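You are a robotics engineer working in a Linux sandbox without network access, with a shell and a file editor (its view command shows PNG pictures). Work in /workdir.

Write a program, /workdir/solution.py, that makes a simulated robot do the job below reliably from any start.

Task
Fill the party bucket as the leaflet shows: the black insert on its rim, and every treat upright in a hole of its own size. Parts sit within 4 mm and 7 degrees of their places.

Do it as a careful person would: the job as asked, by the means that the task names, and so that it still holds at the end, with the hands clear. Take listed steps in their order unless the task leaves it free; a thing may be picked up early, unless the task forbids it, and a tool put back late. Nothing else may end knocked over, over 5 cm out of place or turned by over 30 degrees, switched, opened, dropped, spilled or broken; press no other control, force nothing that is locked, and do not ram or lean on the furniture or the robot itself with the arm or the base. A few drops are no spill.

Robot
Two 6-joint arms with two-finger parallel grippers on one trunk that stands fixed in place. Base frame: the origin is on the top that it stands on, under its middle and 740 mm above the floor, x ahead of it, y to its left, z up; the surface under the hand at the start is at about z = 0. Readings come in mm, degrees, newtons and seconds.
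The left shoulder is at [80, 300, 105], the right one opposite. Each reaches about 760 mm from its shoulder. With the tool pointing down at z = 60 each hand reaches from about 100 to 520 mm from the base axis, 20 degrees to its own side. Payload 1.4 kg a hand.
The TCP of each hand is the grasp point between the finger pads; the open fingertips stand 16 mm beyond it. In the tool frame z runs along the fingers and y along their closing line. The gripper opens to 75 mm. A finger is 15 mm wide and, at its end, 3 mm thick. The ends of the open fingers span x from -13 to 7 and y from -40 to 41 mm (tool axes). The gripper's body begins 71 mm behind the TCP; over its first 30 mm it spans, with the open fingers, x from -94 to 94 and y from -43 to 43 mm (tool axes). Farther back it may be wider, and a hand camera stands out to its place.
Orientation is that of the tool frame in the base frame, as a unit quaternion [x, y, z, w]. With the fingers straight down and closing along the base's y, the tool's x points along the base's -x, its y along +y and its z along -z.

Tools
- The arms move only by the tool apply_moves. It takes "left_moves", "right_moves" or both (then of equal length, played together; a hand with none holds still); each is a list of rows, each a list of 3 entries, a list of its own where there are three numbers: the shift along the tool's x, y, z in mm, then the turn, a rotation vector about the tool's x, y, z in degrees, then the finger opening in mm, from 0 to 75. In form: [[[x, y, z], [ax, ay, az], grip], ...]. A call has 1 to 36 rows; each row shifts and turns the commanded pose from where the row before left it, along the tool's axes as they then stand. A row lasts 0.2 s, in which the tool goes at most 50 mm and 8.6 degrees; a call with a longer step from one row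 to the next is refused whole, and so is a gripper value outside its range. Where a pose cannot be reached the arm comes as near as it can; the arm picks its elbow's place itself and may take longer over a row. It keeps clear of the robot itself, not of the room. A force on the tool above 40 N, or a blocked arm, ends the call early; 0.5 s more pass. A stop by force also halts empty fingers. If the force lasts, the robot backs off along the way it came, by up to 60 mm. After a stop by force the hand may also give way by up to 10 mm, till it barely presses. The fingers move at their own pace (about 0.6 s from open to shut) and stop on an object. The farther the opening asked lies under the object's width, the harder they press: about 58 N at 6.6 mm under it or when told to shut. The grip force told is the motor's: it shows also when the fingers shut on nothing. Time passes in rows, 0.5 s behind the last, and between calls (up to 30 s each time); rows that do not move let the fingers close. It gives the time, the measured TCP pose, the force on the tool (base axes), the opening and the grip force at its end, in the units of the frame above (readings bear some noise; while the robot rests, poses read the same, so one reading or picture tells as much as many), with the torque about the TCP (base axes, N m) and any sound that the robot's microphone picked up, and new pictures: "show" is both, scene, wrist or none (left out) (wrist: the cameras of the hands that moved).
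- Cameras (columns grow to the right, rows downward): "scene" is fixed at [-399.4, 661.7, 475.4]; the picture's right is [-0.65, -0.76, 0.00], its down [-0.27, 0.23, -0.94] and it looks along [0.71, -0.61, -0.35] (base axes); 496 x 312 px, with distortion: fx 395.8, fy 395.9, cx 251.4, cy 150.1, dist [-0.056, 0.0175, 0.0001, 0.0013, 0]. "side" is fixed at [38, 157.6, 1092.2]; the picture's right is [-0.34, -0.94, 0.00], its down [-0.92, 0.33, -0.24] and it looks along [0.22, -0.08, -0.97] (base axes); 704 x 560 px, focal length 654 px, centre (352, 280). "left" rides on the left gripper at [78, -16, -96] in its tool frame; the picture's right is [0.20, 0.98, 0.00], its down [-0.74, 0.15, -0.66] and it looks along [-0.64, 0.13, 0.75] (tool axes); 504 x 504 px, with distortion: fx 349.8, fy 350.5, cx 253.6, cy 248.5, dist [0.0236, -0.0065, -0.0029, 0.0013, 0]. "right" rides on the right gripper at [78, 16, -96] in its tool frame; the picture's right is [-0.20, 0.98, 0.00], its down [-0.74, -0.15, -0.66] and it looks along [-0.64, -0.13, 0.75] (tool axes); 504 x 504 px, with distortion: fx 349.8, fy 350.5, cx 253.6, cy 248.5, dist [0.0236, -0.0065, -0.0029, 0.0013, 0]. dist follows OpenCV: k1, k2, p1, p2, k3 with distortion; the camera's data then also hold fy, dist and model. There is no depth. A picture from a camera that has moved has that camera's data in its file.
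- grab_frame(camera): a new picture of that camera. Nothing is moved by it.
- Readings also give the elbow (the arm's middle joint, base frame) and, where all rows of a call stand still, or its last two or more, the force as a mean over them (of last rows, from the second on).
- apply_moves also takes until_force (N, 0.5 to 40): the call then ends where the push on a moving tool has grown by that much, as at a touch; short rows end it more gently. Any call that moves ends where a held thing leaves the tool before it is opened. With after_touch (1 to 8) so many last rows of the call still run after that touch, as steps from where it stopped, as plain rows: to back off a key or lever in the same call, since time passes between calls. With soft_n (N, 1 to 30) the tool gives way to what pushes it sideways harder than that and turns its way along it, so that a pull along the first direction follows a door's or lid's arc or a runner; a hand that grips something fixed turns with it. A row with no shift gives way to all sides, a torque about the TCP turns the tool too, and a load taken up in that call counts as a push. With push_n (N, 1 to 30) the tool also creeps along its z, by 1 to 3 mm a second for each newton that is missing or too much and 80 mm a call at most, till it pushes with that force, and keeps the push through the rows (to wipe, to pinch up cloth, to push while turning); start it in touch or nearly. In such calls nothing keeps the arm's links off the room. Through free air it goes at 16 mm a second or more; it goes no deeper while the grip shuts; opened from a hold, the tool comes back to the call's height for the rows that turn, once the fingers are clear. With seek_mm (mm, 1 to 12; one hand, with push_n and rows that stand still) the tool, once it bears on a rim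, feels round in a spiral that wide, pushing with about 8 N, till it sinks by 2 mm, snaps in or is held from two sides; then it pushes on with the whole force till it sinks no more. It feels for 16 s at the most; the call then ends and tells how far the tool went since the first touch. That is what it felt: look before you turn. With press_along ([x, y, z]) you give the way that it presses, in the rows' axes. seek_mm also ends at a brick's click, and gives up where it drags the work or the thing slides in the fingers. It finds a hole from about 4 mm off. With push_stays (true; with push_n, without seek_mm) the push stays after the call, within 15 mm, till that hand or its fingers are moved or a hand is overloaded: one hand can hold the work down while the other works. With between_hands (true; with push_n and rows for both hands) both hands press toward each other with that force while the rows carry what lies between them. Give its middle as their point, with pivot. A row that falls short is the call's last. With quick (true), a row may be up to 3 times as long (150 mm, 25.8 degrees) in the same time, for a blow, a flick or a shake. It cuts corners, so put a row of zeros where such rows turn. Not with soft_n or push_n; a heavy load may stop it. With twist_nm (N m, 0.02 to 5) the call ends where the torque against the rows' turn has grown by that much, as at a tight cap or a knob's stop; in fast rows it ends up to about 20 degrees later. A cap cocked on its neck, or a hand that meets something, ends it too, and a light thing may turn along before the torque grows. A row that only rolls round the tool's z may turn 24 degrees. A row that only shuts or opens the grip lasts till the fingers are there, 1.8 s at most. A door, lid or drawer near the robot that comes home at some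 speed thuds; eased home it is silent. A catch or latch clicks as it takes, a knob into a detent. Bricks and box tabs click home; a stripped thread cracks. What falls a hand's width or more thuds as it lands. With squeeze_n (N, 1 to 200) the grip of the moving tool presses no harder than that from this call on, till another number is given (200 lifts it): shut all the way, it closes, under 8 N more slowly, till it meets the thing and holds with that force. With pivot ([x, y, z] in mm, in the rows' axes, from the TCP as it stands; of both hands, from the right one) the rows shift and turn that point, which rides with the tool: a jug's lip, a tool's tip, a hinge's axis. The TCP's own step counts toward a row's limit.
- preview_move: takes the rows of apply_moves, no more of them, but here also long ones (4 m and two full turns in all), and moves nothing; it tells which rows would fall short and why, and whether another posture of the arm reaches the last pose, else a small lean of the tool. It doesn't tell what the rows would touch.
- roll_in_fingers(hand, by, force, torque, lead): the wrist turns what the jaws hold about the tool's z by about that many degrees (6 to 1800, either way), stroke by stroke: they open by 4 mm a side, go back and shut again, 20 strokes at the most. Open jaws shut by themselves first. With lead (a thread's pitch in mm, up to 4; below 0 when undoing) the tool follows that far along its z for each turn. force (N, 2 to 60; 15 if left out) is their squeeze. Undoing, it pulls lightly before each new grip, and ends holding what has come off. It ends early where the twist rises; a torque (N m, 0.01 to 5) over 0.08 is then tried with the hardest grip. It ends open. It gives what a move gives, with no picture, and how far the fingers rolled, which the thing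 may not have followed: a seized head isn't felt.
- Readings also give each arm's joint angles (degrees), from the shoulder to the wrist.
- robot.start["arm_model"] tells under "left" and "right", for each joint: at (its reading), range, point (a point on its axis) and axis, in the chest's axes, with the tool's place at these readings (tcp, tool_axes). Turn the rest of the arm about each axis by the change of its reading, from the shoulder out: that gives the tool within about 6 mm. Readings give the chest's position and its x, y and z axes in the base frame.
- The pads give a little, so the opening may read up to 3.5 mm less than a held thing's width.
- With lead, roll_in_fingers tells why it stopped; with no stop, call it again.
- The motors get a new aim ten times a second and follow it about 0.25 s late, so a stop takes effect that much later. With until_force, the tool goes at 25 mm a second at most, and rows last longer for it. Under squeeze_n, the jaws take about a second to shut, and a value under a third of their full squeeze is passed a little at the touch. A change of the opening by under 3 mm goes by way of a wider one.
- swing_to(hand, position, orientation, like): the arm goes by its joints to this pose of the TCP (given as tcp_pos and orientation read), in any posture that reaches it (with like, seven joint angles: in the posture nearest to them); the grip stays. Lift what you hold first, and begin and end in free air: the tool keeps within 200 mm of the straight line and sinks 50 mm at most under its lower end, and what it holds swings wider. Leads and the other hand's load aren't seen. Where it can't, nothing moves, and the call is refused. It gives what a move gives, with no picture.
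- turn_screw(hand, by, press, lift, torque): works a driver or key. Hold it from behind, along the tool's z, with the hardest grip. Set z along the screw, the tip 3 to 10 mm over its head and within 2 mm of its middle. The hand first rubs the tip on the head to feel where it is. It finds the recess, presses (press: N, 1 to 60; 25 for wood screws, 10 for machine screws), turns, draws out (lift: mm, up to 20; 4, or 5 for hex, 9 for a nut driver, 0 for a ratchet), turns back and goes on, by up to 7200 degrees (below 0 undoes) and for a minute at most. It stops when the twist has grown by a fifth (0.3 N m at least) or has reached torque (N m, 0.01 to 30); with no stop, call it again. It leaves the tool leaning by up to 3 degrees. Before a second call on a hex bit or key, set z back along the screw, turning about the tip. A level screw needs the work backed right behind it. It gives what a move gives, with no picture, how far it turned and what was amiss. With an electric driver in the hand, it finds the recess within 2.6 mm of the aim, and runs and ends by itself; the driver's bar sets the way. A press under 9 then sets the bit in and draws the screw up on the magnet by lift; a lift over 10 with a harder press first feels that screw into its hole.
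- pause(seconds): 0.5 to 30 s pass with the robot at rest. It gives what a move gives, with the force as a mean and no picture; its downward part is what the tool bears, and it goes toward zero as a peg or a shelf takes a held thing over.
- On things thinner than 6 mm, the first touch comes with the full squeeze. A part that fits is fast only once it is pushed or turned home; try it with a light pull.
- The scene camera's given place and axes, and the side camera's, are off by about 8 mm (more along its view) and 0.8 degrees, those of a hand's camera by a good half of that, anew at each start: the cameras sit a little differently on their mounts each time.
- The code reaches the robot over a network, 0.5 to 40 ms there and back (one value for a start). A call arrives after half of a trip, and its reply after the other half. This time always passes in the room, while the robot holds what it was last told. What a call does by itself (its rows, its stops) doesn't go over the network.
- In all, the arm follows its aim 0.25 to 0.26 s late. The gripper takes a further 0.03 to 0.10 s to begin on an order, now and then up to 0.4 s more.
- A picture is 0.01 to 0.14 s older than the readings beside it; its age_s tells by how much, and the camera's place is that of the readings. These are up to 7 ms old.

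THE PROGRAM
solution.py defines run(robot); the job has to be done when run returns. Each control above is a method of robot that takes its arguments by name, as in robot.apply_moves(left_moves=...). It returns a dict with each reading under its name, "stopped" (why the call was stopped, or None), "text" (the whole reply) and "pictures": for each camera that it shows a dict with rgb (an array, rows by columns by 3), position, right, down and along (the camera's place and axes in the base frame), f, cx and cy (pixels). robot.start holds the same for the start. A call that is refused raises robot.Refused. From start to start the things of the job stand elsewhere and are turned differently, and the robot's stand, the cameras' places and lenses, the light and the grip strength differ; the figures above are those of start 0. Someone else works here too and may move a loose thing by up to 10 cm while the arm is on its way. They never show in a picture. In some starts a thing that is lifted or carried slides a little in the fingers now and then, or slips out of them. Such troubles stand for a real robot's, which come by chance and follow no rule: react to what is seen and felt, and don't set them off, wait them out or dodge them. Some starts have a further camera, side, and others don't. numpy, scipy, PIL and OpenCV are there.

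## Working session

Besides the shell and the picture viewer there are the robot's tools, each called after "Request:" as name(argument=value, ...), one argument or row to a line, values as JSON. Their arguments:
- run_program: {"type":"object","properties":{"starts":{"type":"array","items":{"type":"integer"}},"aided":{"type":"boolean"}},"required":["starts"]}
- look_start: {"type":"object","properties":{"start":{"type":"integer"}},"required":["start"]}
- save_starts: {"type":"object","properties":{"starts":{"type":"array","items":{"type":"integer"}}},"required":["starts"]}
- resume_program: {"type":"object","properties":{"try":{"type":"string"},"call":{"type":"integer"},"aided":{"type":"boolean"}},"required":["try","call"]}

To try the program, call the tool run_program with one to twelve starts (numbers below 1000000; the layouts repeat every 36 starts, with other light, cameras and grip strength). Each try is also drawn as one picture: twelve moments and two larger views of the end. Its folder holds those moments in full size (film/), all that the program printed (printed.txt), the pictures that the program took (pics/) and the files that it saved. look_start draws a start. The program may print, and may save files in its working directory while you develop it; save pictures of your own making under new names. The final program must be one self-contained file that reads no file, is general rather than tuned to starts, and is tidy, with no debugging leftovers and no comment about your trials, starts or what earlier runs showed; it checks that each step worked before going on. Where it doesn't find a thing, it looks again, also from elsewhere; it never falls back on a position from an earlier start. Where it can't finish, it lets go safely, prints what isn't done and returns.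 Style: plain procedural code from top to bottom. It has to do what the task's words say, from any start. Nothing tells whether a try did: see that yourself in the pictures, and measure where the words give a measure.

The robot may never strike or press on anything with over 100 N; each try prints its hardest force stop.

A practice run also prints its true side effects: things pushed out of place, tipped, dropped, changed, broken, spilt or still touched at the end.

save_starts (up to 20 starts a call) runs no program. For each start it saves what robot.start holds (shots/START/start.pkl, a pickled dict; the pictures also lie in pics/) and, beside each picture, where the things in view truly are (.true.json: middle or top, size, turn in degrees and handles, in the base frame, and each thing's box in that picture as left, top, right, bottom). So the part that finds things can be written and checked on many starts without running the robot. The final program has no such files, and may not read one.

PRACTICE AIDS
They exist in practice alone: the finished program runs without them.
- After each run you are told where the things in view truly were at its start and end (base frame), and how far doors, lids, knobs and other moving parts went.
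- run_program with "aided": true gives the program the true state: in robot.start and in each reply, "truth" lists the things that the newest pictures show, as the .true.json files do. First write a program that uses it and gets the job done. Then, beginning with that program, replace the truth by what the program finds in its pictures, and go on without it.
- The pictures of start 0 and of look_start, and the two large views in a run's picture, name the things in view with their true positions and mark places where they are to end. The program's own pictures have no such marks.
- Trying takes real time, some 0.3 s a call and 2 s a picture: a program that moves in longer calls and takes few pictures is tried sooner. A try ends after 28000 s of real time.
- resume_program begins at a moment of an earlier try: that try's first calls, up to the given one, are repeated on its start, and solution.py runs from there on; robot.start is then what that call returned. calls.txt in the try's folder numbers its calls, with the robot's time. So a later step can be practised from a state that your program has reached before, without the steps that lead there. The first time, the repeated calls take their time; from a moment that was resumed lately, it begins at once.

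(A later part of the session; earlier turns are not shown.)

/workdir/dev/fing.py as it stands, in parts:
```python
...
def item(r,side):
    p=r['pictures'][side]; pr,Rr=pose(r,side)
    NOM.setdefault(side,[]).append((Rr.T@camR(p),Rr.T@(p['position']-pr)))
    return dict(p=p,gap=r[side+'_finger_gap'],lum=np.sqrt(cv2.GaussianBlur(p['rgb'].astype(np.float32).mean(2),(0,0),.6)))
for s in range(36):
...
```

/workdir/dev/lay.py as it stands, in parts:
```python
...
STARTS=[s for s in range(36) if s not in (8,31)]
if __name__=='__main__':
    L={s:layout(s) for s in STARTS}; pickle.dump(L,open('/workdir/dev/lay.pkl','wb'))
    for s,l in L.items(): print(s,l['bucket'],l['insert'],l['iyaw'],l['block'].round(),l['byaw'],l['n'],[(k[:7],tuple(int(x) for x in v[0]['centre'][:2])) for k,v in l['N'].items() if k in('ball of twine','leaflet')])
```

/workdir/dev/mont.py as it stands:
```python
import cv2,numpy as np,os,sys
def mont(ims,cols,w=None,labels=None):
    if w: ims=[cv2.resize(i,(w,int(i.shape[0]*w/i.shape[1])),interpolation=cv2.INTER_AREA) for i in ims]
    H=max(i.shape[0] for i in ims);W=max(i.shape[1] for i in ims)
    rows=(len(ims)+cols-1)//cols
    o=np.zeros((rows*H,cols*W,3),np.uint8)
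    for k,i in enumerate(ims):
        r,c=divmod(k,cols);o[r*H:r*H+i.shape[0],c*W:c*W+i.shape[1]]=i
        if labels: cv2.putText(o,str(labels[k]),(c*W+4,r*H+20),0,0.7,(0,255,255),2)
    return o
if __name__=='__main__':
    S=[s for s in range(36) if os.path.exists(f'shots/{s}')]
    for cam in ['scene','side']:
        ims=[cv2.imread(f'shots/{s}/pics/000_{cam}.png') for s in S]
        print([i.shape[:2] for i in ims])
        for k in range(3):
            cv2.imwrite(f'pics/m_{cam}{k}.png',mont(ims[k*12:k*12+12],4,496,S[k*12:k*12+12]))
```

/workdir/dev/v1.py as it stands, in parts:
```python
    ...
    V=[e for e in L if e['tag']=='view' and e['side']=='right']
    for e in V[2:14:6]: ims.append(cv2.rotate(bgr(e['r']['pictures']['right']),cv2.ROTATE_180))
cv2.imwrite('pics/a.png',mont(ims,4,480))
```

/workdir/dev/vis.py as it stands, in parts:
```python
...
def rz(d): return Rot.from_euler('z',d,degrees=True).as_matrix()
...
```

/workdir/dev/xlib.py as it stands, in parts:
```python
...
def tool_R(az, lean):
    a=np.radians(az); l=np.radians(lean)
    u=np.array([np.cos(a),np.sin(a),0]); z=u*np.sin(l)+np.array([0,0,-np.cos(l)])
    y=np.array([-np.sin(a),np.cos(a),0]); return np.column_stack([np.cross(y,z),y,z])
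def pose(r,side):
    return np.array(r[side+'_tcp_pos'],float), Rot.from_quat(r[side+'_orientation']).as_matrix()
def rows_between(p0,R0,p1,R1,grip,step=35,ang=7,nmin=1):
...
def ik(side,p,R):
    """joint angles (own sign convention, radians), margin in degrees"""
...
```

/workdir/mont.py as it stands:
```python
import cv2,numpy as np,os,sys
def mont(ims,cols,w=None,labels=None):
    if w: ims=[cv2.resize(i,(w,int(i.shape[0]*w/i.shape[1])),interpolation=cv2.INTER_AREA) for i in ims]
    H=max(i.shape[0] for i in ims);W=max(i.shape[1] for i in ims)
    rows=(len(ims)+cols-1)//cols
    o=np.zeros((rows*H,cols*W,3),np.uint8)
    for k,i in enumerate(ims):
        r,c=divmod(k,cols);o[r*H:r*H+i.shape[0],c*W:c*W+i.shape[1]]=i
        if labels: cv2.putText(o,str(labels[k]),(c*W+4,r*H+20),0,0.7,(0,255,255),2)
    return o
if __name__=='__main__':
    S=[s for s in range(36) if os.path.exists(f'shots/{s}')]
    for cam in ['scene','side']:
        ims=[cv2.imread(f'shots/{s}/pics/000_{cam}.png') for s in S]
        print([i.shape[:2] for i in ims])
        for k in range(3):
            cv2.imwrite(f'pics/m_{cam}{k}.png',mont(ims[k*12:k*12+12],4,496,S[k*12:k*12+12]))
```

```bash
cd /workdir && cat > dev/feas.py <<'E'
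import sys,heapq,time; sys.path.insert(0,'dev')
from vis import *
from xlib import *
L=pickle.load(open('dev/lay.pkl','rb'))
#            r  len  grasp ring ang row
KIND={'L':(13.5,98,87,29,45,1),'S':(12.5,79,78,60,0,0),'B':(8.5,75,74,62,45,-1)}
def hand(side,g):
    P=[]
    for z in np.r_[16:-25:-5.,-32:-57:-12.]:
        t=np.interp(z,[-56,-12,16],[27,7.6,3]); xb=-7-(16-z)*.89
        for x in np.linspace(xb,6,2+int((6-xb)/16)):
            for y in (g/2,g/2+t): P+=[(x,y,z),(x,-y,z)]
    w=max(43,g/2+28)
    P+=[(x,y,z) for x in np.linspace(-94,6,5) for y in np.linspace(-w,w,5) for z in (-56,)]
    s=-17 if side=='left' else 17
    P+=[(86+a,s+b,-105+c) for a in (-15,0,15) for b in (-15,0,15) for c in (-15,0,15)]
    P+=[(x,s*.5,-112) for x in (10,30,50)]
    return np.array(P,np.float32)
def dist(pts,o):
    x,y,r,z,rr=o
    a=np.hypot(pts[...,0]-x,pts[...,1]-y)-(r-rr); b=pts[...,2]-(z-rr)
    return (np.hypot(np.maximum(a,0),np.maximum(b,0))-rr+np.minimum(np.maximum(a,b),0)).min(-1)
AZ=np.arange(0,360,7.5); LE=np.arange(10,51,5.)
RR=np.array([[tool_R(a,l) for a in AZ] for l in LE])
def col(k,p): return (p[0],p[1],KIND[k][0],p[2]+KIND[k][1]-(2 if k=='L' else 0),11 if k=='L' else 1)
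DROP=8
def table(side,k,foot,base,others,up,up0):
    r,ln,h=KIND[k][:3]; p=foot+[0,0,h+up0]+RR@[1,0,0]
    m=np.minimum(ik(side,p,RR)[1],ik(side,p+[0,0,up-up0],RR)[1]); ok=m>4
    pts=(p[ok][:,None,:]+hand(side,2*r+6)@RR[ok].swapaxes(-1,-2)).astype(np.float32)
    D=np.full((len(others)+1,)+ok.shape,-9.)
    if ok.any():
        D[0][ok]=np.min([dist(pts,o) for o in base],0)
        for i,o in enumerate(others): D[i+1][ok]=dist(pts,o)
    return D
def solve(l,iy):
    b=l['bucket']; Rb=rz(l['byaw'])
    slots={k:[np.r_[l['block'],5]+Rb@[58*(j-1.5),64*KIND[k][5],0] for j in range(4)] for k in KIND}
    fixed=[(0,0,55,999,0),(60,300,60,170,0),(60,-300,60,170,0),(*b,89,147,0),(*b,9,167,0)]
    holes={k:[np.r_[b,124]+rz(iy+KIND[k][4]+90*j)@[KIND[k][3],0,0] for j in range(4)] for k in KIND}
    out=[]
    for n,k in enumerate('LSB'):
        base=fixed+[col(q,p) for q in 'LSB'[:n] for p in holes[q]]+[col(q,p) for q in 'LSB'[n+1:] for p in slots[q]]
        pl=slots[k]+holes[k]; oth=[col(k,p) for p in pl]
        T={(s,i,u):table(s,k,p,base,oth,35,u*DROP) for s in('left','right') for i,p in enumerate(pl) for u in (0,1)}
        Q=[(0,(0,1,2,3),[])]; seen=set(); res='NONE'
        while Q:
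            c,st,path=heapq.heappop(Q)
            if st in seen: continue
            seen.add(st)
            if st==(4,5,6,7): res=' '.join(path); break
            for a in st:
                rest=[i for i in st if i!=a]; idx=[0]+[i+1 for i in rest]
                for s in ('left','right'):
                    A=T[s,a,0][idx].min(0).max(1)
                    if A.max()<1.5: continue
                    for h in range(8):
                        if h in st: continue
                        cl=np.minimum(A,T[s,h,1][idx].min(0).max(1))
                        cost=np.where(cl>1.5,1+.3*np.maximum(0,5-cl)+np.abs(LE-25)/50+.5*(h<4),99); i=cost.argmin()
                        if cost[i]<50: heapq.heappush(Q,(c+cost[i],tuple(sorted(rest+[h])),path+[f'{s[0]}{a}{h}:{LE[i]:.0f}/{min(cl[i],9):.0f}']))
        out.append((c if res!='NONE' else 99,res))
    return out
if __name__=='__main__':
  for s,l in L.items():
    t=time.time(); R={iy:solve(l,iy) for iy in (0,22,45,67)}
    print(s,[[round(c,1) for c,_ in o] for o in R.values()],round(time.time()-t,1))
    if s in (0,5,10,25,17): print('    ',min(R.values(),key=lambda o:sum(c for c,_ in o)))
E
python3 dev/feas.py | sed 's/np.float64//g; s/[()]//g'
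```

```text
0 [[4.3, 4.1, 4.2], [4.3, 4.1, 4.6], [4.3, 4.1, 4.4], [4.3, 4.1, 4.2]] 10.2
     [4.3, 'l04:25/9 l15:25/9 l27:30/9 r36:35/7', 4.1, 'l04:25/9 l15:25/9 l26:25/9 l37:30/9', 4.189745678494702, 'l04:25/5 r16:30/7 l25:25/6 l37:25/9']
1 [[4.3, 4.1, 4.2], [4.3, 4.1, 4.7], [4.4, 4.1, 4.4], [4.4, 4.1, 4.2]] 10.5
2 [[4.4, 4.1, 4.2], [4.4, 4.1, 4.7], [4.4, 4.1, 4.4], [4.4, 4.1, 4.2]] 10.3
3 [[4.1, 4.0, 4.2], [4.1, 4.0, 4.4], [4.1, 4.0, 4.4], [4.1, 4.0, 4.2]] 11.0
4 [[4.4, 4.1, 4.2], [4.4, 4.1, 4.4], [4.4, 4.1, 4.5], [4.4, 4.1, 4.2]] 9.6
5 [[4.1, 4.0, 4.3], [4.1, 4.0, 4.6], [4.1, 4.0, 4.5], [4.1, 4.0, 4.4]] 11.1
     [4.1, 'l04:25/9 l15:25/9 l26:25/9 l37:30/9', 4.0, 'l04:25/9 l15:25/9 l26:25/9 l37:25/9', 4.289745678494702, 'l04:25/5 l15:25/6 r26:25/6 l37:35/8']
6 [[4.6, 4.2, 4.1], [4.6, 4.2, 4.7], [4.6, 4.2, 4.7], [4.5, 4.2, 4.3]] 11.4
7 [[4.2, 4.0, 4.1], [4.2, 4.1, 4.4], [4.2, 4.0, 4.5], [4.2, 4.0, 4.2]] 10.9
9 [[4.1, 4.0, 4.1], [4.1, 4.0, 4.7], [4.1, 4.0, 4.6], [4.1, 4.0, 4.3]] 12.2
10 [[4.2, 4.1, 4.2], [4.2, 4.1, 4.2], [4.2, 4.1, 4.4], [4.1, 4.1, 4.8]] 12.7
     [4.2, 'l14:25/9 l25:30/9 r06:25/9 r37:30/7', 4.1, 'l14:25/9 l25:25/9 r06:30/5 r37:25/9', 4.2, 'l15:25/6 l27:25/9 r04:35/8 r36:25/6']
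11 [[4.4, 4.1, 4.1], [4.4, 4.1, 4.7], [4.4, 4.1, 4.7], [4.4, 4.1, 4.2]] 10.5
12 [[4.0, 4.0, 4.4], [4.0, 4.0, 4.1], [4.0, 4.0, 4.4], [4.0, 4.0, 4.3]] 9.0
13 [[4.7, 4.2, 4.2], [4.7, 4.2, 4.4], [4.7, 4.2, 4.3], [4.7, 4.2, 4.2]] 11.4
14 [[4.3, 4.1, 4.2], [4.3, 4.1, 4.4], [4.3, 4.1, 4.5], [4.3, 4.1, 4.2]] 12.1
15 [[4.0, 4.0, 4.4], [4.0, 4.0, 4.3], [4.0, 4.0, 4.3], [4.0, 4.0, 4.4]] 9.7
16 [[4.2, 4.0, 4.1], [4.2, 4.0, 4.7], [4.2, 4.0, 4.6], [4.2, 4.0, 4.3]] 9.7
17 [[4.0, 4.0, 4.6], [4.0, 4.0, 4.8], [4.0, 4.0, 4.7], [4.0, 4.0, 4.7]] 8.1
     [4.0, 'r04:25/9 r15:25/9 r26:25/7 r37:25/7', 4.0, 'r04:25/9 r15:25/9 r26:25/9 r37:25/9', 4.6325536261928475, 'r04:25/9 r15:25/3 r26:25/6 r37:25/6']
18 [[4.0, 4.0, 4.6], [4.0, 4.0, 4.8], [4.0, 4.0, 4.7], [4.0, 4.0, 4.7]] 8.6
19 [[4.4, 4.2, 4.2], [4.4, 4.2, 4.6], [4.4, 4.2, 4.7], [4.4, 4.2, 4.4]] 9.9
20 [[4.3, 4.1, 4.2], [4.3, 4.2, 4.4], [4.3, 4.1, 4.6], [4.4, 4.1, 4.3]] 10.9
21 [[4.0, 4.0, 4.6], [4.0, 4.0, 4.5], [4.0, 4.0, 4.6], [4.0, 4.0, 4.6]] 7.7
22 [[4.0, 4.0, 4.6], [4.0, 4.0, 4.6], [4.0, 4.0, 4.8], [4.0, 4.0, 4.6]] 9.0
23 [[4.1, 4.1, 4.2], [4.1, 4.1, 4.4], [4.1, 4.1, 4.6], [4.2, 4.0, 4.2]] 12.4
24 [[4.4, 4.1, 4.1], [4.4, 4.1, 4.7], [4.4, 4.1, 4.6], [4.4, 4.1, 4.2]] 10.9
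25 [[5.2, 4.3, 4.2], [5.2, 4.3, 4.7], [5.2, 4.3, 4.6], [5.1, 4.3, 4.3]] 9.6
     [5.199999999999999, 'l04:35/9 l15:40/9 r26:40/9 r37:45/6', 4.3, 'l04:25/9 l15:25/9 l26:30/9 l37:35/9', 4.2, 'l04:25/6 l15:25/6 l27:25/9 r36:35/7']
26 [[4.2, 4.1, 4.4], [4.2, 4.1, 4.9], [4.2, 4.1, 4.3], [4.2, 4.1, 4.4]] 12.6
27 [[4.1, 4.0, 4.2], [4.1, 4.1, 4.4], [4.1, 4.0, 4.6], [4.1, 4.0, 4.3]] 13.2
28 [[4.1, 4.1, 4.2], [4.1, 4.1, 4.4], [4.1, 4.1, 4.6], [4.1, 4.1, 4.2]] 12.0
29 [[4.3, 4.1, 4.2], [4.3, 4.1, 4.4], [4.3, 4.1, 4.5], [4.3, 4.1, 4.2]] 10.5
30 [[4.1, 4.0, 4.2], [4.1, 4.0, 4.7], [4.1, 4.0, 4.4], [4.1, 4.0, 4.2]] 10.9
32 [[4.1, 4.1, 4.2], [4.1, 4.1, 4.4], [4.1, 4.0, 4.6], [4.2, 4.0, 4.2]] 10.7
33 [[4.0, 4.0, 4.3], [4.0, 4.0, 4.8], [4.0, 4.0, 4.8], [4.0, 4.0, 4.3]] 10.9
34 [[4.1, 4.0, 4.3], [4.1, 4.0, 4.6], [4.1, 4.0, 4.6], [4.1, 4.0, 4.4]] 10.6
35 [[4.2, 4.0, 4.1], [4.2, 4.1, 4.4], [4.2, 4.0, 4.5], [4.2, 4.0, 4.2]] 9.9
```

```bash
mkdir -p /workdir/src && cd /workdir && df -h . | tail -1 && cat > src/a_head.py <<'E'
"""Fill the party bucket: the insert on its rim, then lollipops, sweet tubes and bubble tubes.

Everything is found with the hand cameras. The outlines of simple shapes are fitted to the pictures,
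and one Kalman filter keeps the poses of the things together with the errors of both arms.
Lengths are in mm, angles in degrees, poses are 4 x 4 matrices.
"""
import heapq
from types import SimpleNamespace

import cv2
import numpy as np
from scipy.spatial.transform import Rotation

inv = np.linalg.inv
norm = np.linalg.norm


# ---------------------------------------------------------------- poses and arms

BASES = {"left": np.array([60.0, 300.0, 0.0]), "right": np.array([60.0, -300.0, 0.0])}
# Each joint: its offset from the joint before, its axis, and its angle at a reading of zero.
JOINTS = [((0, 0, 0), (0, 0, 1), 0), ((20, 0, 105), (0, 1, 0), 0), ((0, 0, 264), (0, 1, 0), -90),
          ((245, 0, 60), (0, 1, 0), -90), ((0, 0, -74), (1, 0, 0), 0), ((0, 0, 0), (0, 0, 1), 0)]
JOINT_RANGE = np.array([[-148, -88, 22, -88, -88, -118], [148, 118, 175, 88, 88, 118]])
WRIST = np.array([-44.0, 0.0, -166.3])  # the wrist's centre in the tool frame


def frame(position=(0, 0, 0), turn=(0, 0, 0)):
    """Poses from positions and rotation vectors; either may be a stack."""
    position, turn = np.broadcast_arrays(np.asarray(position, float), np.asarray(turn, float))
    pose = np.zeros(position.shape[:-1] + (4, 4))
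    pose[..., :3, :3] = Rotation.from_rotvec(np.radians(turn).reshape(-1, 3)).as_matrix().reshape(turn.shape + (3,))
    pose[..., :3, 3] = position
    pose[..., 3, 3] = 1
    return pose


def turn_of(pose):
    flat = Rotation.from_matrix(pose[..., :3, :3].reshape(-1, 3, 3)).as_rotvec()
    return np.degrees(flat).reshape(pose.shape[:-2] + (3,))


def spin(angle, axis=(0, 0, 1)):
    return frame(turn=np.multiply.outer(angle, axis))


def raised(pose, height):
    return frame((0, 0, height)) @ pose


def moved(pose, points):
    return points @ pose[..., :3, :3].swapaxes(-1, -2) + pose[..., None, :3, 3]


def leaning(lean):
    """The tool pointing down and leaning towards +x, with its camera on the underside."""
    return spin(180 - np.asarray(lean, float), (0, 1, 0))


def arm_frames(side, joints):
    """The frames of the six joints and, last, of the tool."""
    frames = [frame(BASES[side])]
    for k, (offset, axis, zero) in enumerate(JOINTS):
        frames.append(frames[-1] @ frame(offset, np.multiply.outer(joints[..., k] + zero, axis)))
    return frames[1:] + [frames[-1] @ frame(WRIST, (0, 180, 0))]


def arm_joints(side, tool):
    """The joint angles for tool poses; beyond the arm's length the elbow leaves its range."""
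    wrist = moved(tool, WRIST[None])[..., 0, :] - BASES[side]
    x, y, z = (tool[..., :3, k] for k in range(3))
    base = np.arctan2(wrist[..., 1], wrist[..., 0])
    cos, sin = np.cos(base), np.sin(base)
    sway = np.arcsin(np.clip(z[..., 1] * cos - z[..., 0] * sin, -1, 1))
    pitch = np.arctan2(z[..., 0] * cos + z[..., 1] * sin, -z[..., 2])
    ahead = np.stack([np.cos(pitch) * cos, np.cos(pitch) * sin, np.sin(pitch)], -1)
    roll = np.arctan2(-(ahead * y).sum(-1), -(ahead * x).sum(-1))
    out = np.hypot(wrist[..., 0], wrist[..., 1]) - 20 - 74 * np.sin(pitch)
    up = wrist[..., 2] - 105 + 74 * np.cos(pitch)
    upper, fore = 264, np.hypot(245, 60)
    bend = np.arccos(np.clip((out**2 + up**2 - upper**2 - fore**2) / (2 * upper * fore), -1, 1))
    shoulder = np.arctan2(out, up) - np.arctan2(fore * np.sin(bend), upper + fore * np.cos(bend))
    elbow = bend + np.arctan2(60, 245)
    return np.degrees(np.stack([base, shoulder, elbow, np.pi - pitch - shoulder - elbow, sway, roll], -1))


def between(start, end, count):
    """The poses after each of so many equal steps along the straight way."""
    share = np.arange(1, count + 1)[:, None] / count
    poses = start @ frame(turn=share * turn_of(inv(start) @ end))
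    poses[:, :3, 3] = start[:3, 3] + share * (end[:3, 3] - start[:3, 3])
    return poses


def apart(one, other):
    """Distance and angle between poses."""
    step = inv(one) @ other
    return norm(step[..., :3, 3], axis=-1), norm(turn_of(step), axis=-1)


E
cat > src/b_shapes.py <<'E'
# ---------------------------------------------------------------- shapes

# A colour is told by a mix of the logarithms of red, green and blue that is higher on it than around it.
COLOURS = {"dark": (-0.33, -0.33, -0.33), "white": (0, 0, 1), "red": (1.2, -1.2, 0), "orange": (0.8, -0.3, -0.5),
           "yellow": (0.4, 0.4, -0.8), "purple": (0.3, -1, 0.7), "green": (-0.6, 1.2, -0.6)}
BUCKET_RADIUS, BUCKET_HEIGHT = 87.0, 144.0
INSERT_RADIUS, INSERT_HEIGHT, KNOB_RADIUS = 89.0, 49.0, 9.0
PLATE_TOP, PLUG_HEIGHT, HOLE_FLOOR, CHAMFER = 29.0, 26.0, 6.0, 2.0
BLOCK_SIZE, BLOCK_FLOOR = np.array([220.0, 175.0, 26.0]), 5.0

# The treats in the leaflet's order. grasp: height of the TCP over the foot; ring, angle, bore: its holes
# in the insert; row: its row in the block.
TREATS = {
    "lollipop": SimpleNamespace(radius=13.5, length=98.0, grasp=85.0, ring=29.0, angle=45, bore=2.5, row=64.0),
    "sweet tube": SimpleNamespace(radius=12.5, length=79.0, grasp=77.0, ring=60.0, angle=0, bore=12.75, row=0.0),
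    "bubble tube": SimpleNamespace(radius=8.5, length=75.0, grasp=73.0, ring=62.0, angle=45, bore=8.75, row=-64.0),
}
INSERT_HOLES = {kind: [spin(treat.angle + 90 * k) @ frame((treat.ring, 0, HOLE_FLOOR)) for k in range(4)]
                for kind, treat in TREATS.items()}
BLOCK_HOLES = {kind: [frame((58 * (k - 1.5), treat.row, BLOCK_FLOOR)) for k in range(4)]
               for kind, treat in TREATS.items()}


def circle(radius, height, centre=(0, 0), count=48):
    angle = np.linspace(0, 2 * np.pi, count, endpoint=False)
    return np.column_stack([centre[0] + radius * np.cos(angle), centre[1] + radius * np.sin(angle),
                            np.full(count, height)])


def convex(colour, points, cone=None, mouth=None):
    """A convex part. Its outline is looked for if it has a colour; its cone hides what lies behind it."""
    return SimpleNamespace(colour=colour, points=np.array(points, float), cone=cone, mouth=mouth)


def lathe(colour, profile, centre=(0, 0)):
    """A part turned about the z axis, from (radius, height) pairs going up."""
    count = 120 if profile[0][0] > 40 else 36
    points = np.vstack([circle(radius, height, centre, count) for radius, height in profile])
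    wide = [(radius, height) for radius, height in profile if radius > 0.75 * max(profile)[0]]
    return convex(colour, points, (*centre, *wide[0], *wide[-1]))


def hole(kind, place):
    bore, centre = TREATS[kind].bore, place[:2, 3]
    return convex("dark", circle(bore, PLATE_TOP - CHAMFER, centre), mouth=circle(bore + CHAMFER, PLATE_TOP, centre))


def box(low, high, counts=(2, 2, 2)):
    return np.stack(np.meshgrid(*map(np.linspace, low, high, counts)), -1).reshape(-1, 3)


def build_shapes(g):
    return {
    "bucket": [lathe("dark", [(g['b0'], 0), (g['b0'] + (g['b1'] - g['b0']) * 32 / 141 + .5, 32)]), lathe("red", [(g['b0'] + (g['b1'] - g['b0']) * 30 / 141, 30), (g['b1'], 141)]),
               lathe("white", [(g['b2'], g['b3']), (g['b2'], g['b4'])])],
    "insert": [lathe("dark", [(g['i0'], 0), (g['i1'], g['i2'])]), lathe("dark", [(g['i3'], g['i2']), (g['i3'], PLATE_TOP)]),
               lathe(None, [(KNOB_RADIUS, PLATE_TOP), (KNOB_RADIUS, INSERT_HEIGHT)])]
              + [hole(kind, place) for kind in TREATS for place in INSERT_HOLES[kind]],
    "block": [convex("red", box(np.array([g['k0'], g['k1'], 0]) * -.5, (g['k0'] / 2, g['k1'] / 2, g['k2'])))]
             + [lathe(None, [(20, 0), (20, BLOCK_SIZE[2])], place[:2, 3]) for kind in TREATS for place in BLOCK_HOLES[kind]],
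    "lollipop": [lathe("white", [(g['l0'], 0), (g['l0'], 74)]),
                 lathe("orange", [(g['l1'] * np.cos(a), g['l2'] + g['l3'] * np.sin(a)) for a in np.radians(np.arange(-75, 76, 15))])],
    "sweet tube": [lathe("purple", [(g['s0'], 0), (g['s0'], g['s1'])]), lathe("yellow", [(g['s2'], g['s1']), (g['s2'], g['s3'] - 1), (g['s2'] - 1, g['s3'])])],
    "bubble tube": [lathe("green", [(g['u0'], 0), (g['u0'], g['u1'])]), lathe("white", [(g['u2'], g['u1']), (g['u2'], g['u3'] - 1), (g['u2'] - 1, g['u3'])])],
    }


GEO = dict(b0=68., b1=84., b2=87., b3=141., b4=144., i0=80., i1=80., i2=26., i3=89., k0=220., k1=175., k2=26., l0=2., l1=13.2, l2=83., l3=11.5,
           s0=12., s1=67., s2=12.5, s3=79., u0=8., u1=62., u2=8.5, u3=75.)
SHAPES = build_shapes(GEO)

# The edge of the +y finger as its hand's camera sees it, with the gripper shut.
FINGER_EDGE = np.array([[-47.35, 2.07, -30.72], [-7.12, -0.18, 14.27], [5.88, 0.44, 16.45], [5.58, 2.89, 14.67],
                        [5.74, 7.55, -11.82], [5.64, 22.97, -48.51]])


def gripper_pieces(side, gap):
    """Points over the convex pieces of a hand, in its tool frame: two fingers, the body, the rest."""
    finger = []
    for z in (16, 11, 6, 1, -4, -9, -14, -20, -27, -35, -45, -56):
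        back, thick = -7 - 0.89 * (16 - z), np.interp(z, [-56, -12, 16], [27, 7.6, 3])
        finger.append(box((back, gap / 2, z), (6, gap / 2 + thick, z), (2 + int((6 - back) / 16), 2, 1)))
    finger, half = np.vstack(finger), max(43, gap / 2 + 28)
    camera = np.array([86, -17 if side == "left" else 17, -105])
    rest = [box(camera - 15, camera + 15, (3, 3, 3)), box((10, 0, -112), (50, 0, -112), (3, 1, 1)),
            circle(40, -150, WRIST, 8), circle(40, -200, WRIST, 8)]
    return [finger, finger * (1, -1, 1), box((-94, -half, -85), (6, half, -54), (5, 5, 2)), np.vstack(rest)]


E
cat > src/c_filter.py <<'E'
# ---------------------------------------------------------------- what is known

# The filter's state: for each arm its joint offsets (6), the shift of its base (3) and the shift and turn
# of its camera (6); for each thing a shift and a turn (6) from its nominal pose.
ARM_STATE = {"left": 0, "right": 15}
ARM_SPREAD = np.array([1, 1, 1, 3, 3, 3, 10, 10, 10, 3.5, 3.5, 3.5, 0.4, 0.4, 0.4])
# Spreads of a thing's pose along and about its own axes.
ON_TABLE = (40, 40, 0.2, 0.1, 0.1, 10)
IN_HOLE = (0.6, 0.6, 0.4, 1.3, 1.3, 0)
IN_FINGERS = (1.5, 0.4, 1.5, 1.5, 3, 1)


class Trouble(Exception):
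    """A step cannot be done; the text says why."""


def new_job(robot):
    job = SimpleNamespace(robot=robot, tool={}, gap={}, mount={}, looked={}, things=[], random=np.random.default_rng(0))
    take_readings(job, robot.start)
    for side in BASES:
        job.mount[side] = inv(job.tool[side]) @ camera_reading(robot.start["pictures"][side])
        job.looked[side] = arm_joints(side, job.tool[side])
    for kind in ["bucket", "insert", "block"] + [kind for kind in TREATS for _ in range(4)]:
        at = 30 + 6 * len(job.things)
        job.things.append(SimpleNamespace(kind=kind, state=slice(at, at + 6), parent=None, nominal=None, hole=None))
    job.bucket, job.insert, job.block, *job.treats = job.things
    job.state = np.zeros(30 + 6 * len(job.things))
    job.covariance = np.diag(np.r_[ARM_SPREAD, ARM_SPREAD, np.zeros(6 * len(job.things))] ** 2)
    for k, treat in enumerate(job.treats):
        seat(job, treat, job.block, k % 4)
    return job


def take_readings(job, reply):
    for side in BASES:
        turn = np.degrees(Rotation.from_quat(reply[side + "_orientation"]).as_rotvec())
        job.tool[side] = frame(reply[side + "_tcp_pos"], turn)
        job.gap[side] = reply[side + "_finger_gap"]
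    return reply


def camera_reading(picture):
    axes = np.column_stack([picture["right"], picture["down"], picture["along"]])
    return frame(picture["position"], np.degrees(Rotation.from_matrix(axes).as_rotvec()))


def assume(job, thing, parent, nominal, spread, pivot=0.0):
    """Start a thing's estimate afresh, on a parent (a thing, a side or None). It tilts about the pivot's height."""
    thing.parent, thing.nominal, thing.hole = parent, nominal, None
    lever = np.diag(np.array(spread, float))
    lever[0, 4], lever[1, 3] = -pivot * np.radians(spread[4]), pivot * np.radians(spread[3])
    job.state[thing.state] = job.covariance[thing.state] = job.covariance[:, thing.state] = 0
    job.covariance[thing.state, thing.state] = lever @ lever.T


def holes_of(holder, kind):
    return (INSERT_HOLES if holder.kind == "insert" else BLOCK_HOLES)[kind]


def seat(job, treat, holder, number):
    assume(job, treat, holder, holes_of(holder, treat.kind)[number], IN_HOLE)
    treat.hole = number


def known(thing):
    return thing.nominal is not None and (not isinstance(thing.parent, SimpleNamespace) or known(thing.parent))


def tool_pose(job, side, state=None):
    """Where the tool truly is."""
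    errors = (job.state if state is None else state)[..., ARM_STATE[side]:]
    return frame(errors[..., 6:9]) @ arm_frames(side, arm_joints(side, job.tool[side]) + errors[..., :6])[-1]


def joints_for(job, side, tool):
    """The joint readings at which the tool truly has this pose."""
    errors = job.state[ARM_STATE[side]:]
    return arm_joints(side, frame(-errors[6:9]) @ tool) - errors[:6]


def mount_pose(job, side, state=None):
    errors = (job.state if state is None else state)[..., ARM_STATE[side]:]
    return job.mount[side] @ frame(errors[..., 9:12], errors[..., 12:15])


def poses(job, state=None):
    """The pose of both tools, under their sides, and of each known thing, under its id."""
    state = job.state if state is None else state
    found = {side: tool_pose(job, side, state) for side in BASES}
    for thing in filter(known, job.things):
        errors = state[..., thing.state]
        parent = thing.parent if isinstance(thing.parent, str) else id(thing.parent)
        found[id(thing)] = found.get(parent, np.eye(4)) @ thing.nominal @ frame(errors[..., :3], errors[..., 3:])
    return found


def pose_of(job, thing):
    return poses(job)[id(thing)]


# ---------------------------------------------------------------- seeing

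def develop(job, side, picture):
    """A hand camera's picture, ready for measuring."""
    job.tool[side] = camera_reading(picture) @ inv(job.mount[side])
    joints = arm_joints(side, job.tool[side])
    offsets = ARM_STATE[side] + np.arange(6)
    job.covariance[offsets, offsets] += np.minimum(0.01 + 0.004 * np.abs(joints - job.looked[side]), 0.1) ** 2
    job.looked[side] = joints
    rgb = cv2.GaussianBlur(picture["rgb"].astype(np.float32), (0, 0), 0.6)
    shot = SimpleNamespace(side=side, lens=picture, rgb=rgb, logs=np.log(rgb + 12), hidden=np.zeros(rgb.shape[:2], np.uint8))
    for piece in gripper_pieces(side, job.gap[side])[:3]:
        points = moved(inv(mount_pose(job, side)), piece)
        flat = points[:, :2] / np.maximum(points[:, 2:], 5) * picture["f"] + (picture["cx"], picture["cy"])
        cv2.fillConvexPoly(shot.hidden, cv2.convexHull(np.rint(flat).astype(np.int32)), 1)
    shot.hidden = cv2.dilate(shot.hidden, np.ones((7, 7), np.uint8))
    return shot


def project(shot, points):
    """Pixels of points in the camera's frame; those far out of view land far outside the picture."""
    lens = shot.lens
    k1, k2, p1, p2, k3 = lens.get("dist", np.zeros(5))
    x, y = (np.clip(points[..., k] / np.maximum(points[..., 2], 1e-3), -1.2, 1.2) for k in range(2))
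    square = x * x + y * y
    gain = 1 + square * (k1 + square * (k2 + square * k3))
    return np.stack([lens["cx"] + lens["f"] * (x * gain + 2 * p1 * x * y + p2 * (square + 2 * x * x)),
                     lens["cy"] + lens.get("fy", lens["f"]) * (y * gain + 2 * p2 * x * y + p1 * (square + 2 * y * y))], -1)


def sample(image, pixels):
    """The image at a two-dimensional array of pixel positions."""
    return cv2.remap(image, pixels.astype(np.float32), None, cv2.INTER_LINEAR, borderMode=cv2.BORDER_REPLICATE)


def in_picture(shot, pixels):
    return ((pixels > 3) & (pixels < np.array(shot.hidden.shape[::-1]) - 4)).all(-1)


def rim_of(part, eye):
    """The closed line of a part's points that makes its outline for this eye, clockwise in the picture."""
    points = part.points
    if part.mouth is not None:
        sight = eye - points
        behind_lip = (sight[:, :2] * (part.mouth - points)[:, :2]).sum(1) > sight[:, 2] * CHAMFER
        points = np.where(behind_lip[:, None], part.mouth, points)
    ahead = points.mean(0) - eye
    right = np.cross(ahead, (0.01, 0.02, 1))
    sight = (points - eye) @ np.column_stack([right, np.cross(ahead, right) / norm(ahead), ahead])
    corners = cv2.convexHull((sight[:, :2] / np.maximum(sight[:, 2:], 1)).astype(np.float32), returnPoints=False)[:, 0]
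    return points[np.r_[corners, corners[0]]]


def along(line, spacing):
    """Evenly spread points on a line, and its direction at them."""
    run = np.r_[0, np.cumsum(norm(np.diff(line, axis=0), axis=1))]
    count = max(int(run[-1] / spacing), 10)
    at = (np.arange(count)[:, None] + (0.3, 0.5, 0.7)) * run[-1] / count
    points = np.stack([np.interp(at, run, line[:, k]) for k in range(3)], -1)
    return points[:, 1], points[:, 2] - points[:, 0]


def behind_cones(points, eye, cones):
    """For each point and cone, whether the cone lies between the point and the eye."""
    x, y, low_radius, low, high_radius, high = np.array(cones, float).T
    start, sight = points[:, None], (eye - points)[:, None] + 1e-6
    ends = np.sort([(low + 0.2 - start[..., 2]) / sight[..., 2], (high - 0.2 - start[..., 2]) / sight[..., 2]], axis=0)
    first, last = np.maximum(ends[0], 0), np.minimum(ends[1], 1)
    slope = (high_radius - low_radius) / (high - low)
    dx, dy, radius = start[..., 0] - x, start[..., 1] - y, low_radius - 0.1 + slope * (start[..., 2] - low)
    a = sight[..., 0] ** 2 + sight[..., 1] ** 2 - (slope * sight[..., 2]) ** 2
    b = dx * sight[..., 0] + dy * sight[..., 1] - radius * slope * sight[..., 2]
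    tries = np.array([first, last, np.clip(-b / a, first, last)])
    return (first < last) & ((a * tries + 2 * b) * tries + dx * dx + dy * dy < radius * radius).any(0)


def edges_of(shot, parts, pose, spacing):
    """Points on the outlines of parts, so many pixels apart, for a pose in the camera's frame."""
    eye = inv(pose)[:3, 3]
    spacing *= norm(eye - parts[0].points.mean(0)) / shot.lens["f"]
    lines = [(k, *along(rim_of(part, eye), spacing)) for k, part in enumerate(parts) if part.colour]
    owner = np.concatenate([np.full(len(points), k) for k, points, _ in lines])
    points, ways = (np.vstack([line[k] for line in lines]) for k in (1, 2))
    is_hole = np.array([part.mouth is not None for part in parts])[owner]
    lifted = np.where(is_hole[:, None], points * (1, 1, 0) + (0, 0, PLATE_TOP), points)
    solids = [k for k, part in enumerate(parts) if part.cone]
    shown = ~(behind_cones(lifted, eye, [parts[k].cone for k in solids]) & (owner[:, None] != solids)).any(1)
    colours = np.array([COLOURS.get(part.colour, (0, 0, 0)) for part in parts], np.float32)[owner]
    return SimpleNamespace(points=points[shown], lifted=lifted[shown], ways=ways[shown], colours=colours[shown], is_hole=is_hole[shown])


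def only(edges, keep):
    return SimpleNamespace(**{name: values[keep] for name, values in vars(edges).items()})


def pixels_and_normals(shot, edges, pose):
    pixels = project(shot, moved(pose, edges.points))
    way = project(shot, moved(pose, edges.points + 0.1 * edges.ways)) - pixels
    return pixels, way[:, ::-1] * (1, -1) / (norm(way, axis=1, keepdims=True) + 1e-9)


def visible_edges(job, shot, thing, seen_as):
    """The outline of a thing, less what the hand and the other things hide. seen_as: poses in the camera's frame."""
    pose = seen_as[id(thing)]
    edges = edges_of(shot, SHAPES[thing.kind], pose, 4)
    pixels = project(shot, moved(pose, edges.points))
    edges = only(edges, in_picture(shot, pixels) & (sample(shot.hidden, pixels[None])[0] == 0))
    for other in filter(known, job.things):
        if other is not thing:
            back = inv(seen_as[id(other)])
            cones = [part.cone for part in SHAPES[other.kind] if part.cone]
            edges = only(edges, ~behind_cones(moved(back @ pose, edges.lifted), back[:3, 3], cones).any(1))
    return edges


def finger_edges(job, shot):
    line = FINGER_EDGE + (0, job.gap[shot.side] / 2, 0)
    points, ways = (np.vstack(pair) for pair in zip(along(line[::-1], 2), along(line * (1, -1, 1), 2)))
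    edges = SimpleNamespace(points=points, ways=ways, colours=np.tile(np.float32(COLOURS["dark"]), (len(points), 1)),
                            is_hole=np.zeros(len(points), bool))
    return only(edges, in_picture(shot, project(shot, moved(inv(mount_pose(job, shot.side)), points))))


def measure(shot, edges, pose, reach):
    """How far outside each edge point, in pixels, the picture shows its edge, and whether it shows one."""
    pixels, normals = pixels_and_normals(shot, edges, pose)
    steps = np.arange(-reach - 3, reach + 3.1, 0.5)
    line = pixels[:, None] + steps[:, None] * normals[:, None]
    beside = [line + k * normals[:, None, ::-1] * (1, -1) for k in (-1, 0, 1)]
    logs, rgb = (sum(sample(image, where) for where in beside) / 3 for image in (shot.logs, shot.rgb))
    steps = steps[2:-2]
    fall = ((logs[:, :-4] - logs[:, 4:]) * edges.colours[:, None]).sum(-1)
    peak = (np.sqrt(np.maximum(fall, 0)) * (np.abs(steps) <= reach) / (1 + 0.5 * (steps / reach) ** 2)).argmax(1)
    weights = ((rgb[:, 1:-3] - rgb[:, 3:-1]) ** 2).sum(-1) ** 2 * np.exp(-0.5 * ((steps - steps[peak, None]) / 1.2) ** 2) + 1e-9
    strong = fall[np.arange(len(peak)), peak] > np.where(edges.is_hole, 0.04, 0.07)
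    return (weights * steps).sum(1) / weights.sum(1), strong


def fit(job, shot, things, reaches=(14, 9, 5, 3, 2, 2)):
    """Fit things (or "fingers") to a picture. Gives the new estimate and how well each agrees; changes nothing."""
    size = len(job.state)
    state, nudges = job.state, np.vstack([np.zeros(size), 0.01 * np.eye(size)])
    small = frame(0.01 * np.eye(6, 3), 0.01 * np.eye(6, 3, -3))
    floor = np.diag(np.array([0.1, 0.1, 0.1, 0.08, 0.08, 0.08, 0.25]) ** 2)
    for reach in reaches:
        found = poses(job, state + nudges)
        to_camera = inv(found[shot.side] @ mount_pose(job, shot.side, state + nudges))
        seen_as = {key: to_camera[0] @ pose[0] for key, pose in found.items()}
        information, pull, agreement = np.zeros((size, size)), np.zeros(size), []
        for thing in things:
            fingers = isinstance(thing, str)
            stack = to_camera @ found[shot.side if fingers else id(thing)]
            edges = finger_edges(job, shot) if fingers else visible_edges(job, shot, thing, seen_as)
            if len(edges.points) < 8:
                agreement.append(SimpleNamespace(count=0, share=0.0, holes=0.0))
                continue
            offsets, strong = measure(shot, edges, stack[0], reach)
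            good = strong & (np.abs(offsets) < 1.3)
            agreement.append(SimpleNamespace(count=len(good), share=good[~edges.is_hole].sum() / max((~edges.is_hole).sum(), 1),
                                             holes=good[edges.is_hole].sum() / max(edges.is_hole.sum(), 1)))
            # The thing's own pose in this picture, with the width of its edges as a seventh unknown ...
            pixels, normals = pixels_and_normals(shot, edges, stack[0])
            slopes = ((project(shot, moved(stack[0] @ small, edges.points)) - pixels) * normals).sum(-1) / 0.01
            slopes = np.vstack([slopes, np.ones(len(pixels))])
            weighted = slopes * strong / (1 + (3 * offsets / reach) ** 2) ** 2 / (0.35 * reach) ** 2
            soften = inv(np.eye(7) + weighted @ slopes.T @ floor)
            # ... and how that pose depends on the state.
            change = inv(stack[0]) @ stack[1:]
            link = np.column_stack([change[:, :3, 3], turn_of(change), np.zeros(size)]) / 0.01
            information += link @ soften @ weighted @ slopes.T @ link.T
            pull += link @ soften @ weighted @ offsets
        gain = inv(np.eye(size) + information @ job.covariance)
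        force = gain @ (pull + information @ (state - job.state))
        state = job.state + job.covariance @ force
    covariance = job.covariance @ gain
    return SimpleNamespace(state=state, covariance=(covariance + covariance.T) / 2, agreement=agreement,
                           surprise=float(np.sqrt(abs(force @ job.covariance @ force))))


def adopt(job, result):
    job.state, job.covariance = result.state, result.covariance


E
cat > dev/load.py <<'E'
import sys,glob,types; sys.path.insert(0,'/workdir/dev')
import numpy as np, cv2, pickle
np.set_printoptions(precision=2,suppress=True,linewidth=190)
from mont import mont
S=types.ModuleType('S')
SRC=''.join(open(f).read() for f in sorted(glob.glob('/workdir/src/*.py')))
open('/tmp/S.py','w').write(SRC)
exec(compile(SRC,'/tmp/S.py','exec'),S.__dict__)
def overlay(job,shot,things,k=2,gamma=.75,flip=True):
    im=cv2.resize(cv2.cvtColor(shot.lens['rgb'],cv2.COLOR_RGB2BGR),None,fx=k,fy=k,interpolation=cv2.INTER_CUBIC); im=(255*(im/255.)**gamma).astype(np.uint8)
    f=S.poses(job); C=S.inv(f[shot.side]@S.mount_pose(job,shot.side)); sa={a:C@b for a,b in f.items()}
    for t in things:
        if isinstance(t,str): e=S.finger_edges(job,shot); T=sa[shot.side]
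        elif S.known(t): e=S.visible_edges(job,shot,t,sa); T=sa[id(t)]
        else: continue
        if len(e.points)==0: continue
        o,st=S.measure(shot,e,T,2); u=S.project(shot,S.moved(T,e.points))
        for p,a,b in zip(u,o,st): cv2.circle(im,(int(round((p[0]+.5)*k-.5)),int(round((p[1]+.5)*k-.5))),1,(0,255,0) if b and abs(a)<1.3 else (0,0,255) if b else (255,128,0),-1)
    return cv2.rotate(im,cv2.ROTATE_180) if flip else im
def agree(r): return ' '.join(f'{a.count}:{a.share:.2f}'+(f'/{a.holes:.2f}' if a.holes else '') for a in r.agreement)+f' s={r.surprise:.1f}'
E
cat > dev/t1.py <<'E'
from load import *
import time
LAY=pickle.load(open('dev/lay.pkl','rb'))
ims=[]
for s in (1,2,4,6):
    L=pickle.load(open(f'runs/005_start{s}/log.pkl','rb')); st=pickle.load(open(f'shots/{s}/start.pkl','rb'))
    job=S.new_job(types.SimpleNamespace(start=st))
    for e in L:
        if e['tag']!='fing': continue
        S.take_readings(job,e['r']); side=e['side']
        if job.gap[side]<50: continue
        sh=S.develop(job,side,e['r']['pictures'][side]); t=time.time(); r=S.fit(job,sh,['fingers'],(25,20,14,9,5,3,2,2)); S.adopt(job,r)
        print(s,side,agree(r),job.state[S.ARM_STATE[side]+9:][:6],round(time.time()-t,2))
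    im=overlay(job,S.develop(job,side,e['r']['pictures'][side]),[]) 
E
python3 dev/t1.py
```

```text
/dev/vda        252G  1.9G   80G   3% /
1 left 140:0.06 s=0.8 [-0.03 -2.47  0.92  0.08  0.   -0.04] 0.06
1 left 142:0.05 s=0.4 [-0.03 -2.73  1.13  0.07  0.02  0.07] 0.05
1 right 140:0.06 s=1.0 [-0.12 -3.41  0.94  0.08 -0.02 -0.06] 0.05
1 right 142:0.04 s=0.3 [-0.11 -3.52  1.18  0.06 -0.02 -0.09] 0.05Traceback (most recent call last):
  File "/workdir/dev/t1.py", line 14, in <module>
    im=overlay(job,S.develop(job,side,e['r']['pictures'][side]),[])
                                      ~~~~~~~~~~~~~~~~~~^^^^^^
KeyError: 'left'
```

```bash
cd /workdir && sed -i 's/zip(along(line\[::-1\], 2), along(line \* (1, -1, 1), 2))/zip(along(line, 2), along(line[::-1] * (1, -1, 1), 2))/' src/c_filter.py && cat > dev/t1.py <<'E'
from load import *
import time
LAY=pickle.load(open('dev/lay.pkl','rb'))
ims=[]
for s in LAY:
    st=pickle.load(open(f'shots/{s}/start.pkl','rb'))
    job=S.new_job(types.SimpleNamespace(start=st)); out=[]
    for side in ('left','right'):
        sh=S.develop(job,side,st['pictures'][side]); t=time.time(); r=S.fit(job,sh,['fingers'],(30,30,20,14,9,5,3,2,2)); S.adopt(job,r)
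        i=S.ARM_STATE[side]+9
        out+=[agree(r),job.state[i:i+6]]
        if s in(2,6):
            sh=S.develop(job,side,st['pictures'][side]); im=overlay(job,sh,['fingers'],flip=False); c,_=cv2.findContours(cv2.resize(sh.hidden,None,fx=2,fy=2),0,1); cv2.drawContours(im,c,-1,(0,255,255)); ims.append(im[300:])
    print(s,*out)
print(np.sqrt(np.diag(job.covariance))[i:i+6])
cv2.imwrite('pics/a.png',mont(ims,2,800))
E
python3 dev/t1.py
```

```text
0 141:0.89 s=1.5 [-3.65 -2.74  0.34 -0.14 -0.16 -0.17] 140:0.99 s=1.7 [ 3.62  1.   -1.09  0.32  0.36  0.16]
1 140:0.83 s=1.3 [ 2.85 -0.26 -2.06 -0.    0.35  0.01] 140:0.97 s=2.8 [-7.94 -1.84 -4.49 -0.29  0.13  0.14]
2 141:0.84 s=2.5 [-1.19  3.86  7.31  0.24  0.19  0.15] 138:0.99 s=3.8 [  0.28  -0.73 -12.96  -0.21   0.03  -0.09]
3 141:0.91 s=1.5 [ 1.16 -2.65 -3.97 -0.1   0.07  0.14] 139:0.98 s=1.7 [-3.12  4.12 -0.97 -0.15 -0.24 -0.05]
4 141:0.93 s=2.2 [-2.19 -5.03  4.17 -0.38  0.04  0.09] 139:0.99 s=2.7 [ 3.71 -1.98 -3.88 -0.06  0.6   0.58]
5 140:0.85 s=2.5 [-2.21 -1.41 -6.3  -0.5  -0.12 -0.35] 139:0.98 s=1.1 [-1.72 -0.17  1.68  0.09 -0.15 -0.32]
6 141:0.94 s=1.2 [-1.86 -1.53 -1.54  0.32  0.02  0.17] 138:0.99 s=1.2 [ 2.15 -3.2  -1.32  0.11  0.04 -0.14]
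7 140:0.84 s=2.1 [-0.53 -2.2   6.37 -0.3   0.09  0.  ] 140:0.99 s=0.9 [ 0.84  0.72  1.73  0.   -0.26  0.06]
9 141:0.77 s=1.9 [ 0.55  5.1   3.65 -0.12  0.1   0.1 ] 140:0.95 s=3.4 [-0.59  4.91 10.01 -0.44  0.17  0.14]
10 141:0.77 s=2.0 [ 1.05  0.99 -4.24  0.41  0.24  0.37] 139:0.99 s=2.5 [ 3.74  3.2  -6.16  0.22  0.3   0.12]
11 140:0.68 s=0.5 [-0.13 -0.62 -1.43 -0.05 -0.02 -0.07] 139:0.99 s=1.9 [0.57 3.44 2.21 0.31 0.15 0.48]
12 140:0.99 s=1.4 [-0.38  2.84 -3.25  0.18 -0.12 -0.19] 139:0.99 s=0.7 [ 0.42 -1.03 -1.89  0.05  0.1  -0.11]
13 141:0.70 s=1.8 [ 0.48 -1.36 -5.91  0.1   0.02 -0.21] 139:0.99 s=1.2 [-0.19 -0.26 -1.9   0.33  0.19 -0.22]
14 141:0.95 s=0.3 [-0.17 -0.23 -0.15  0.06 -0.04  0.11] 138:0.96 s=2.2 [-3.06  2.31  5.31 -0.07  0.32  0.35]
15 140:0.84 s=2.2 [-1.12 -2.12  4.83 -0.51 -0.06  0.35] 140:0.56 s=1.2 [ 0.63 -3.82 -0.31  0.18  0.08 -0.04]
16 141:0.82 s=1.8 [ 2.93 -1.38  4.46 -0.24  0.17 -0.18] 139:0.98 s=2.5 [ 1.97 -2.45  7.15 -0.17  0.02 -0.41]
17 140:0.97 s=1.5 [ 3.22  0.4   0.01  0.37  0.11 -0.23] 138:0.97 s=1.3 [ 3.33 -2.46  0.41 -0.04  0.21 -0.14]
18 140:0.99 s=2.3 [ 0.54  4.59 -4.49 -0.48  0.21  0.15] 140:0.95 s=2.9 [-0.26  0.14  9.5  -0.34  0.16 -0.19]
19 140:0.80 s=0.4 [-0.49  0.35  0.59 -0.05 -0.02 -0.14] 139:0.99 s=3.5 [ 6.1  -4.89 -8.61 -0.21  0.39  0.2 ]
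20 140:0.93 s=0.5 [ 0.18 -0.24 -1.43 -0.06 -0.04 -0.04] 140:0.96 s=2.4 [-1.28  2.06  7.4  -0.32  0.   -0.02]
21 140:0.97 s=1.7 [ 5.19  2.19 -0.52  0.1   0.13 -0.15] 139:0.92 s=2.0 [-4.29  0.16 -4.82 -0.23  0.1   0.19]
22 141:0.97 s=1.8 [ 1.5   2.3   3.18 -0.43 -0.16  0.24] 139:0.98 s=2.0 [-1.19  6.61 -1.03 -0.17  0.13 -0.15]
23 140:0.76 s=0.6 [-0.98 -1.12 -0.44  0.11 -0.   -0.13] 138:0.99 s=3.0 [ 4.13  0.5  -6.14  0.54  0.49 -0.4 ]
24 141:0.72 s=2.0 [ 3.12 -0.66  5.07 -0.02 -0.11 -0.43] 140:0.98 s=2.6 [ 4.48  4.63  5.63 -0.3   0.   -0.27]
25 140:0.81 s=2.1 [ 3.25 -0.08  6.3   0.03  0.17  0.17] 139:0.99 s=0.8 [-1.   -0.89 -1.09 -0.03  0.08  0.25]
26 140:0.74 s=2.8 [ 2.19 -0.88 -7.57 -0.54  0.35 -0.01] 139:0.99 s=1.6 [-0.33 -1.66 -0.04  0.38  0.29 -0.39]
27 141:0.95 s=2.2 [ 0.24  5.59  0.68  0.19 -0.38 -0.44] 140:0.96 s=2.1 [-6.69  1.83 -0.83 -0.25 -0.01  0.17]
28 140:0.79 s=1.1 [ 0.92  1.77  2.02 -0.18  0.16  0.18] 140:0.99 s=3.6 [  6.24  -1.66 -10.2    0.11   0.37   0.19]
29 140:0.84 s=1.6 [ 0.64  0.87 -2.94  0.37 -0.37 -0.03] 140:0.96 s=2.1 [-0.46 -2.02  6.63  0.06 -0.27 -0.01]
30 140:0.96 s=2.1 [ 5.78  0.07 -3.61 -0.01  0.23 -0.13] 139:0.99 s=1.6 [-1.18 -1.91 -2.19 -0.24  0.44 -0.15]
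32 140:0.96 s=1.4 [-1.66 -1.86  1.72  0.11 -0.39  0.13] 140:0.99 s=0.9 [-0.48 -1.61  0.24  0.2   0.23  0.02]
33 141:0.84 s=2.6 [ 6.   -5.25  2.49 -0.34  0.07 -0.15] 139:0.90 s=2.2 [ 1.92  2.49  2.9  -0.14  0.43  0.56]
34 140:0.75 s=2.5 [ 2.19  0.66  7.51 -0.46  0.08  0.07] 140:0.99 s=1.0 [-0.98  0.77 -0.7  -0.17 -0.27 -0.21]
35 141:0.94 s=3.4 [4.51 3.69 9.19 0.1  0.06 0.52] 138:0.98 s=1.7 [-3.62 -3.81 -0.03 -0.18 -0.15  0.22]
[0.47 0.3  0.26 0.16 0.18 0.11]
```

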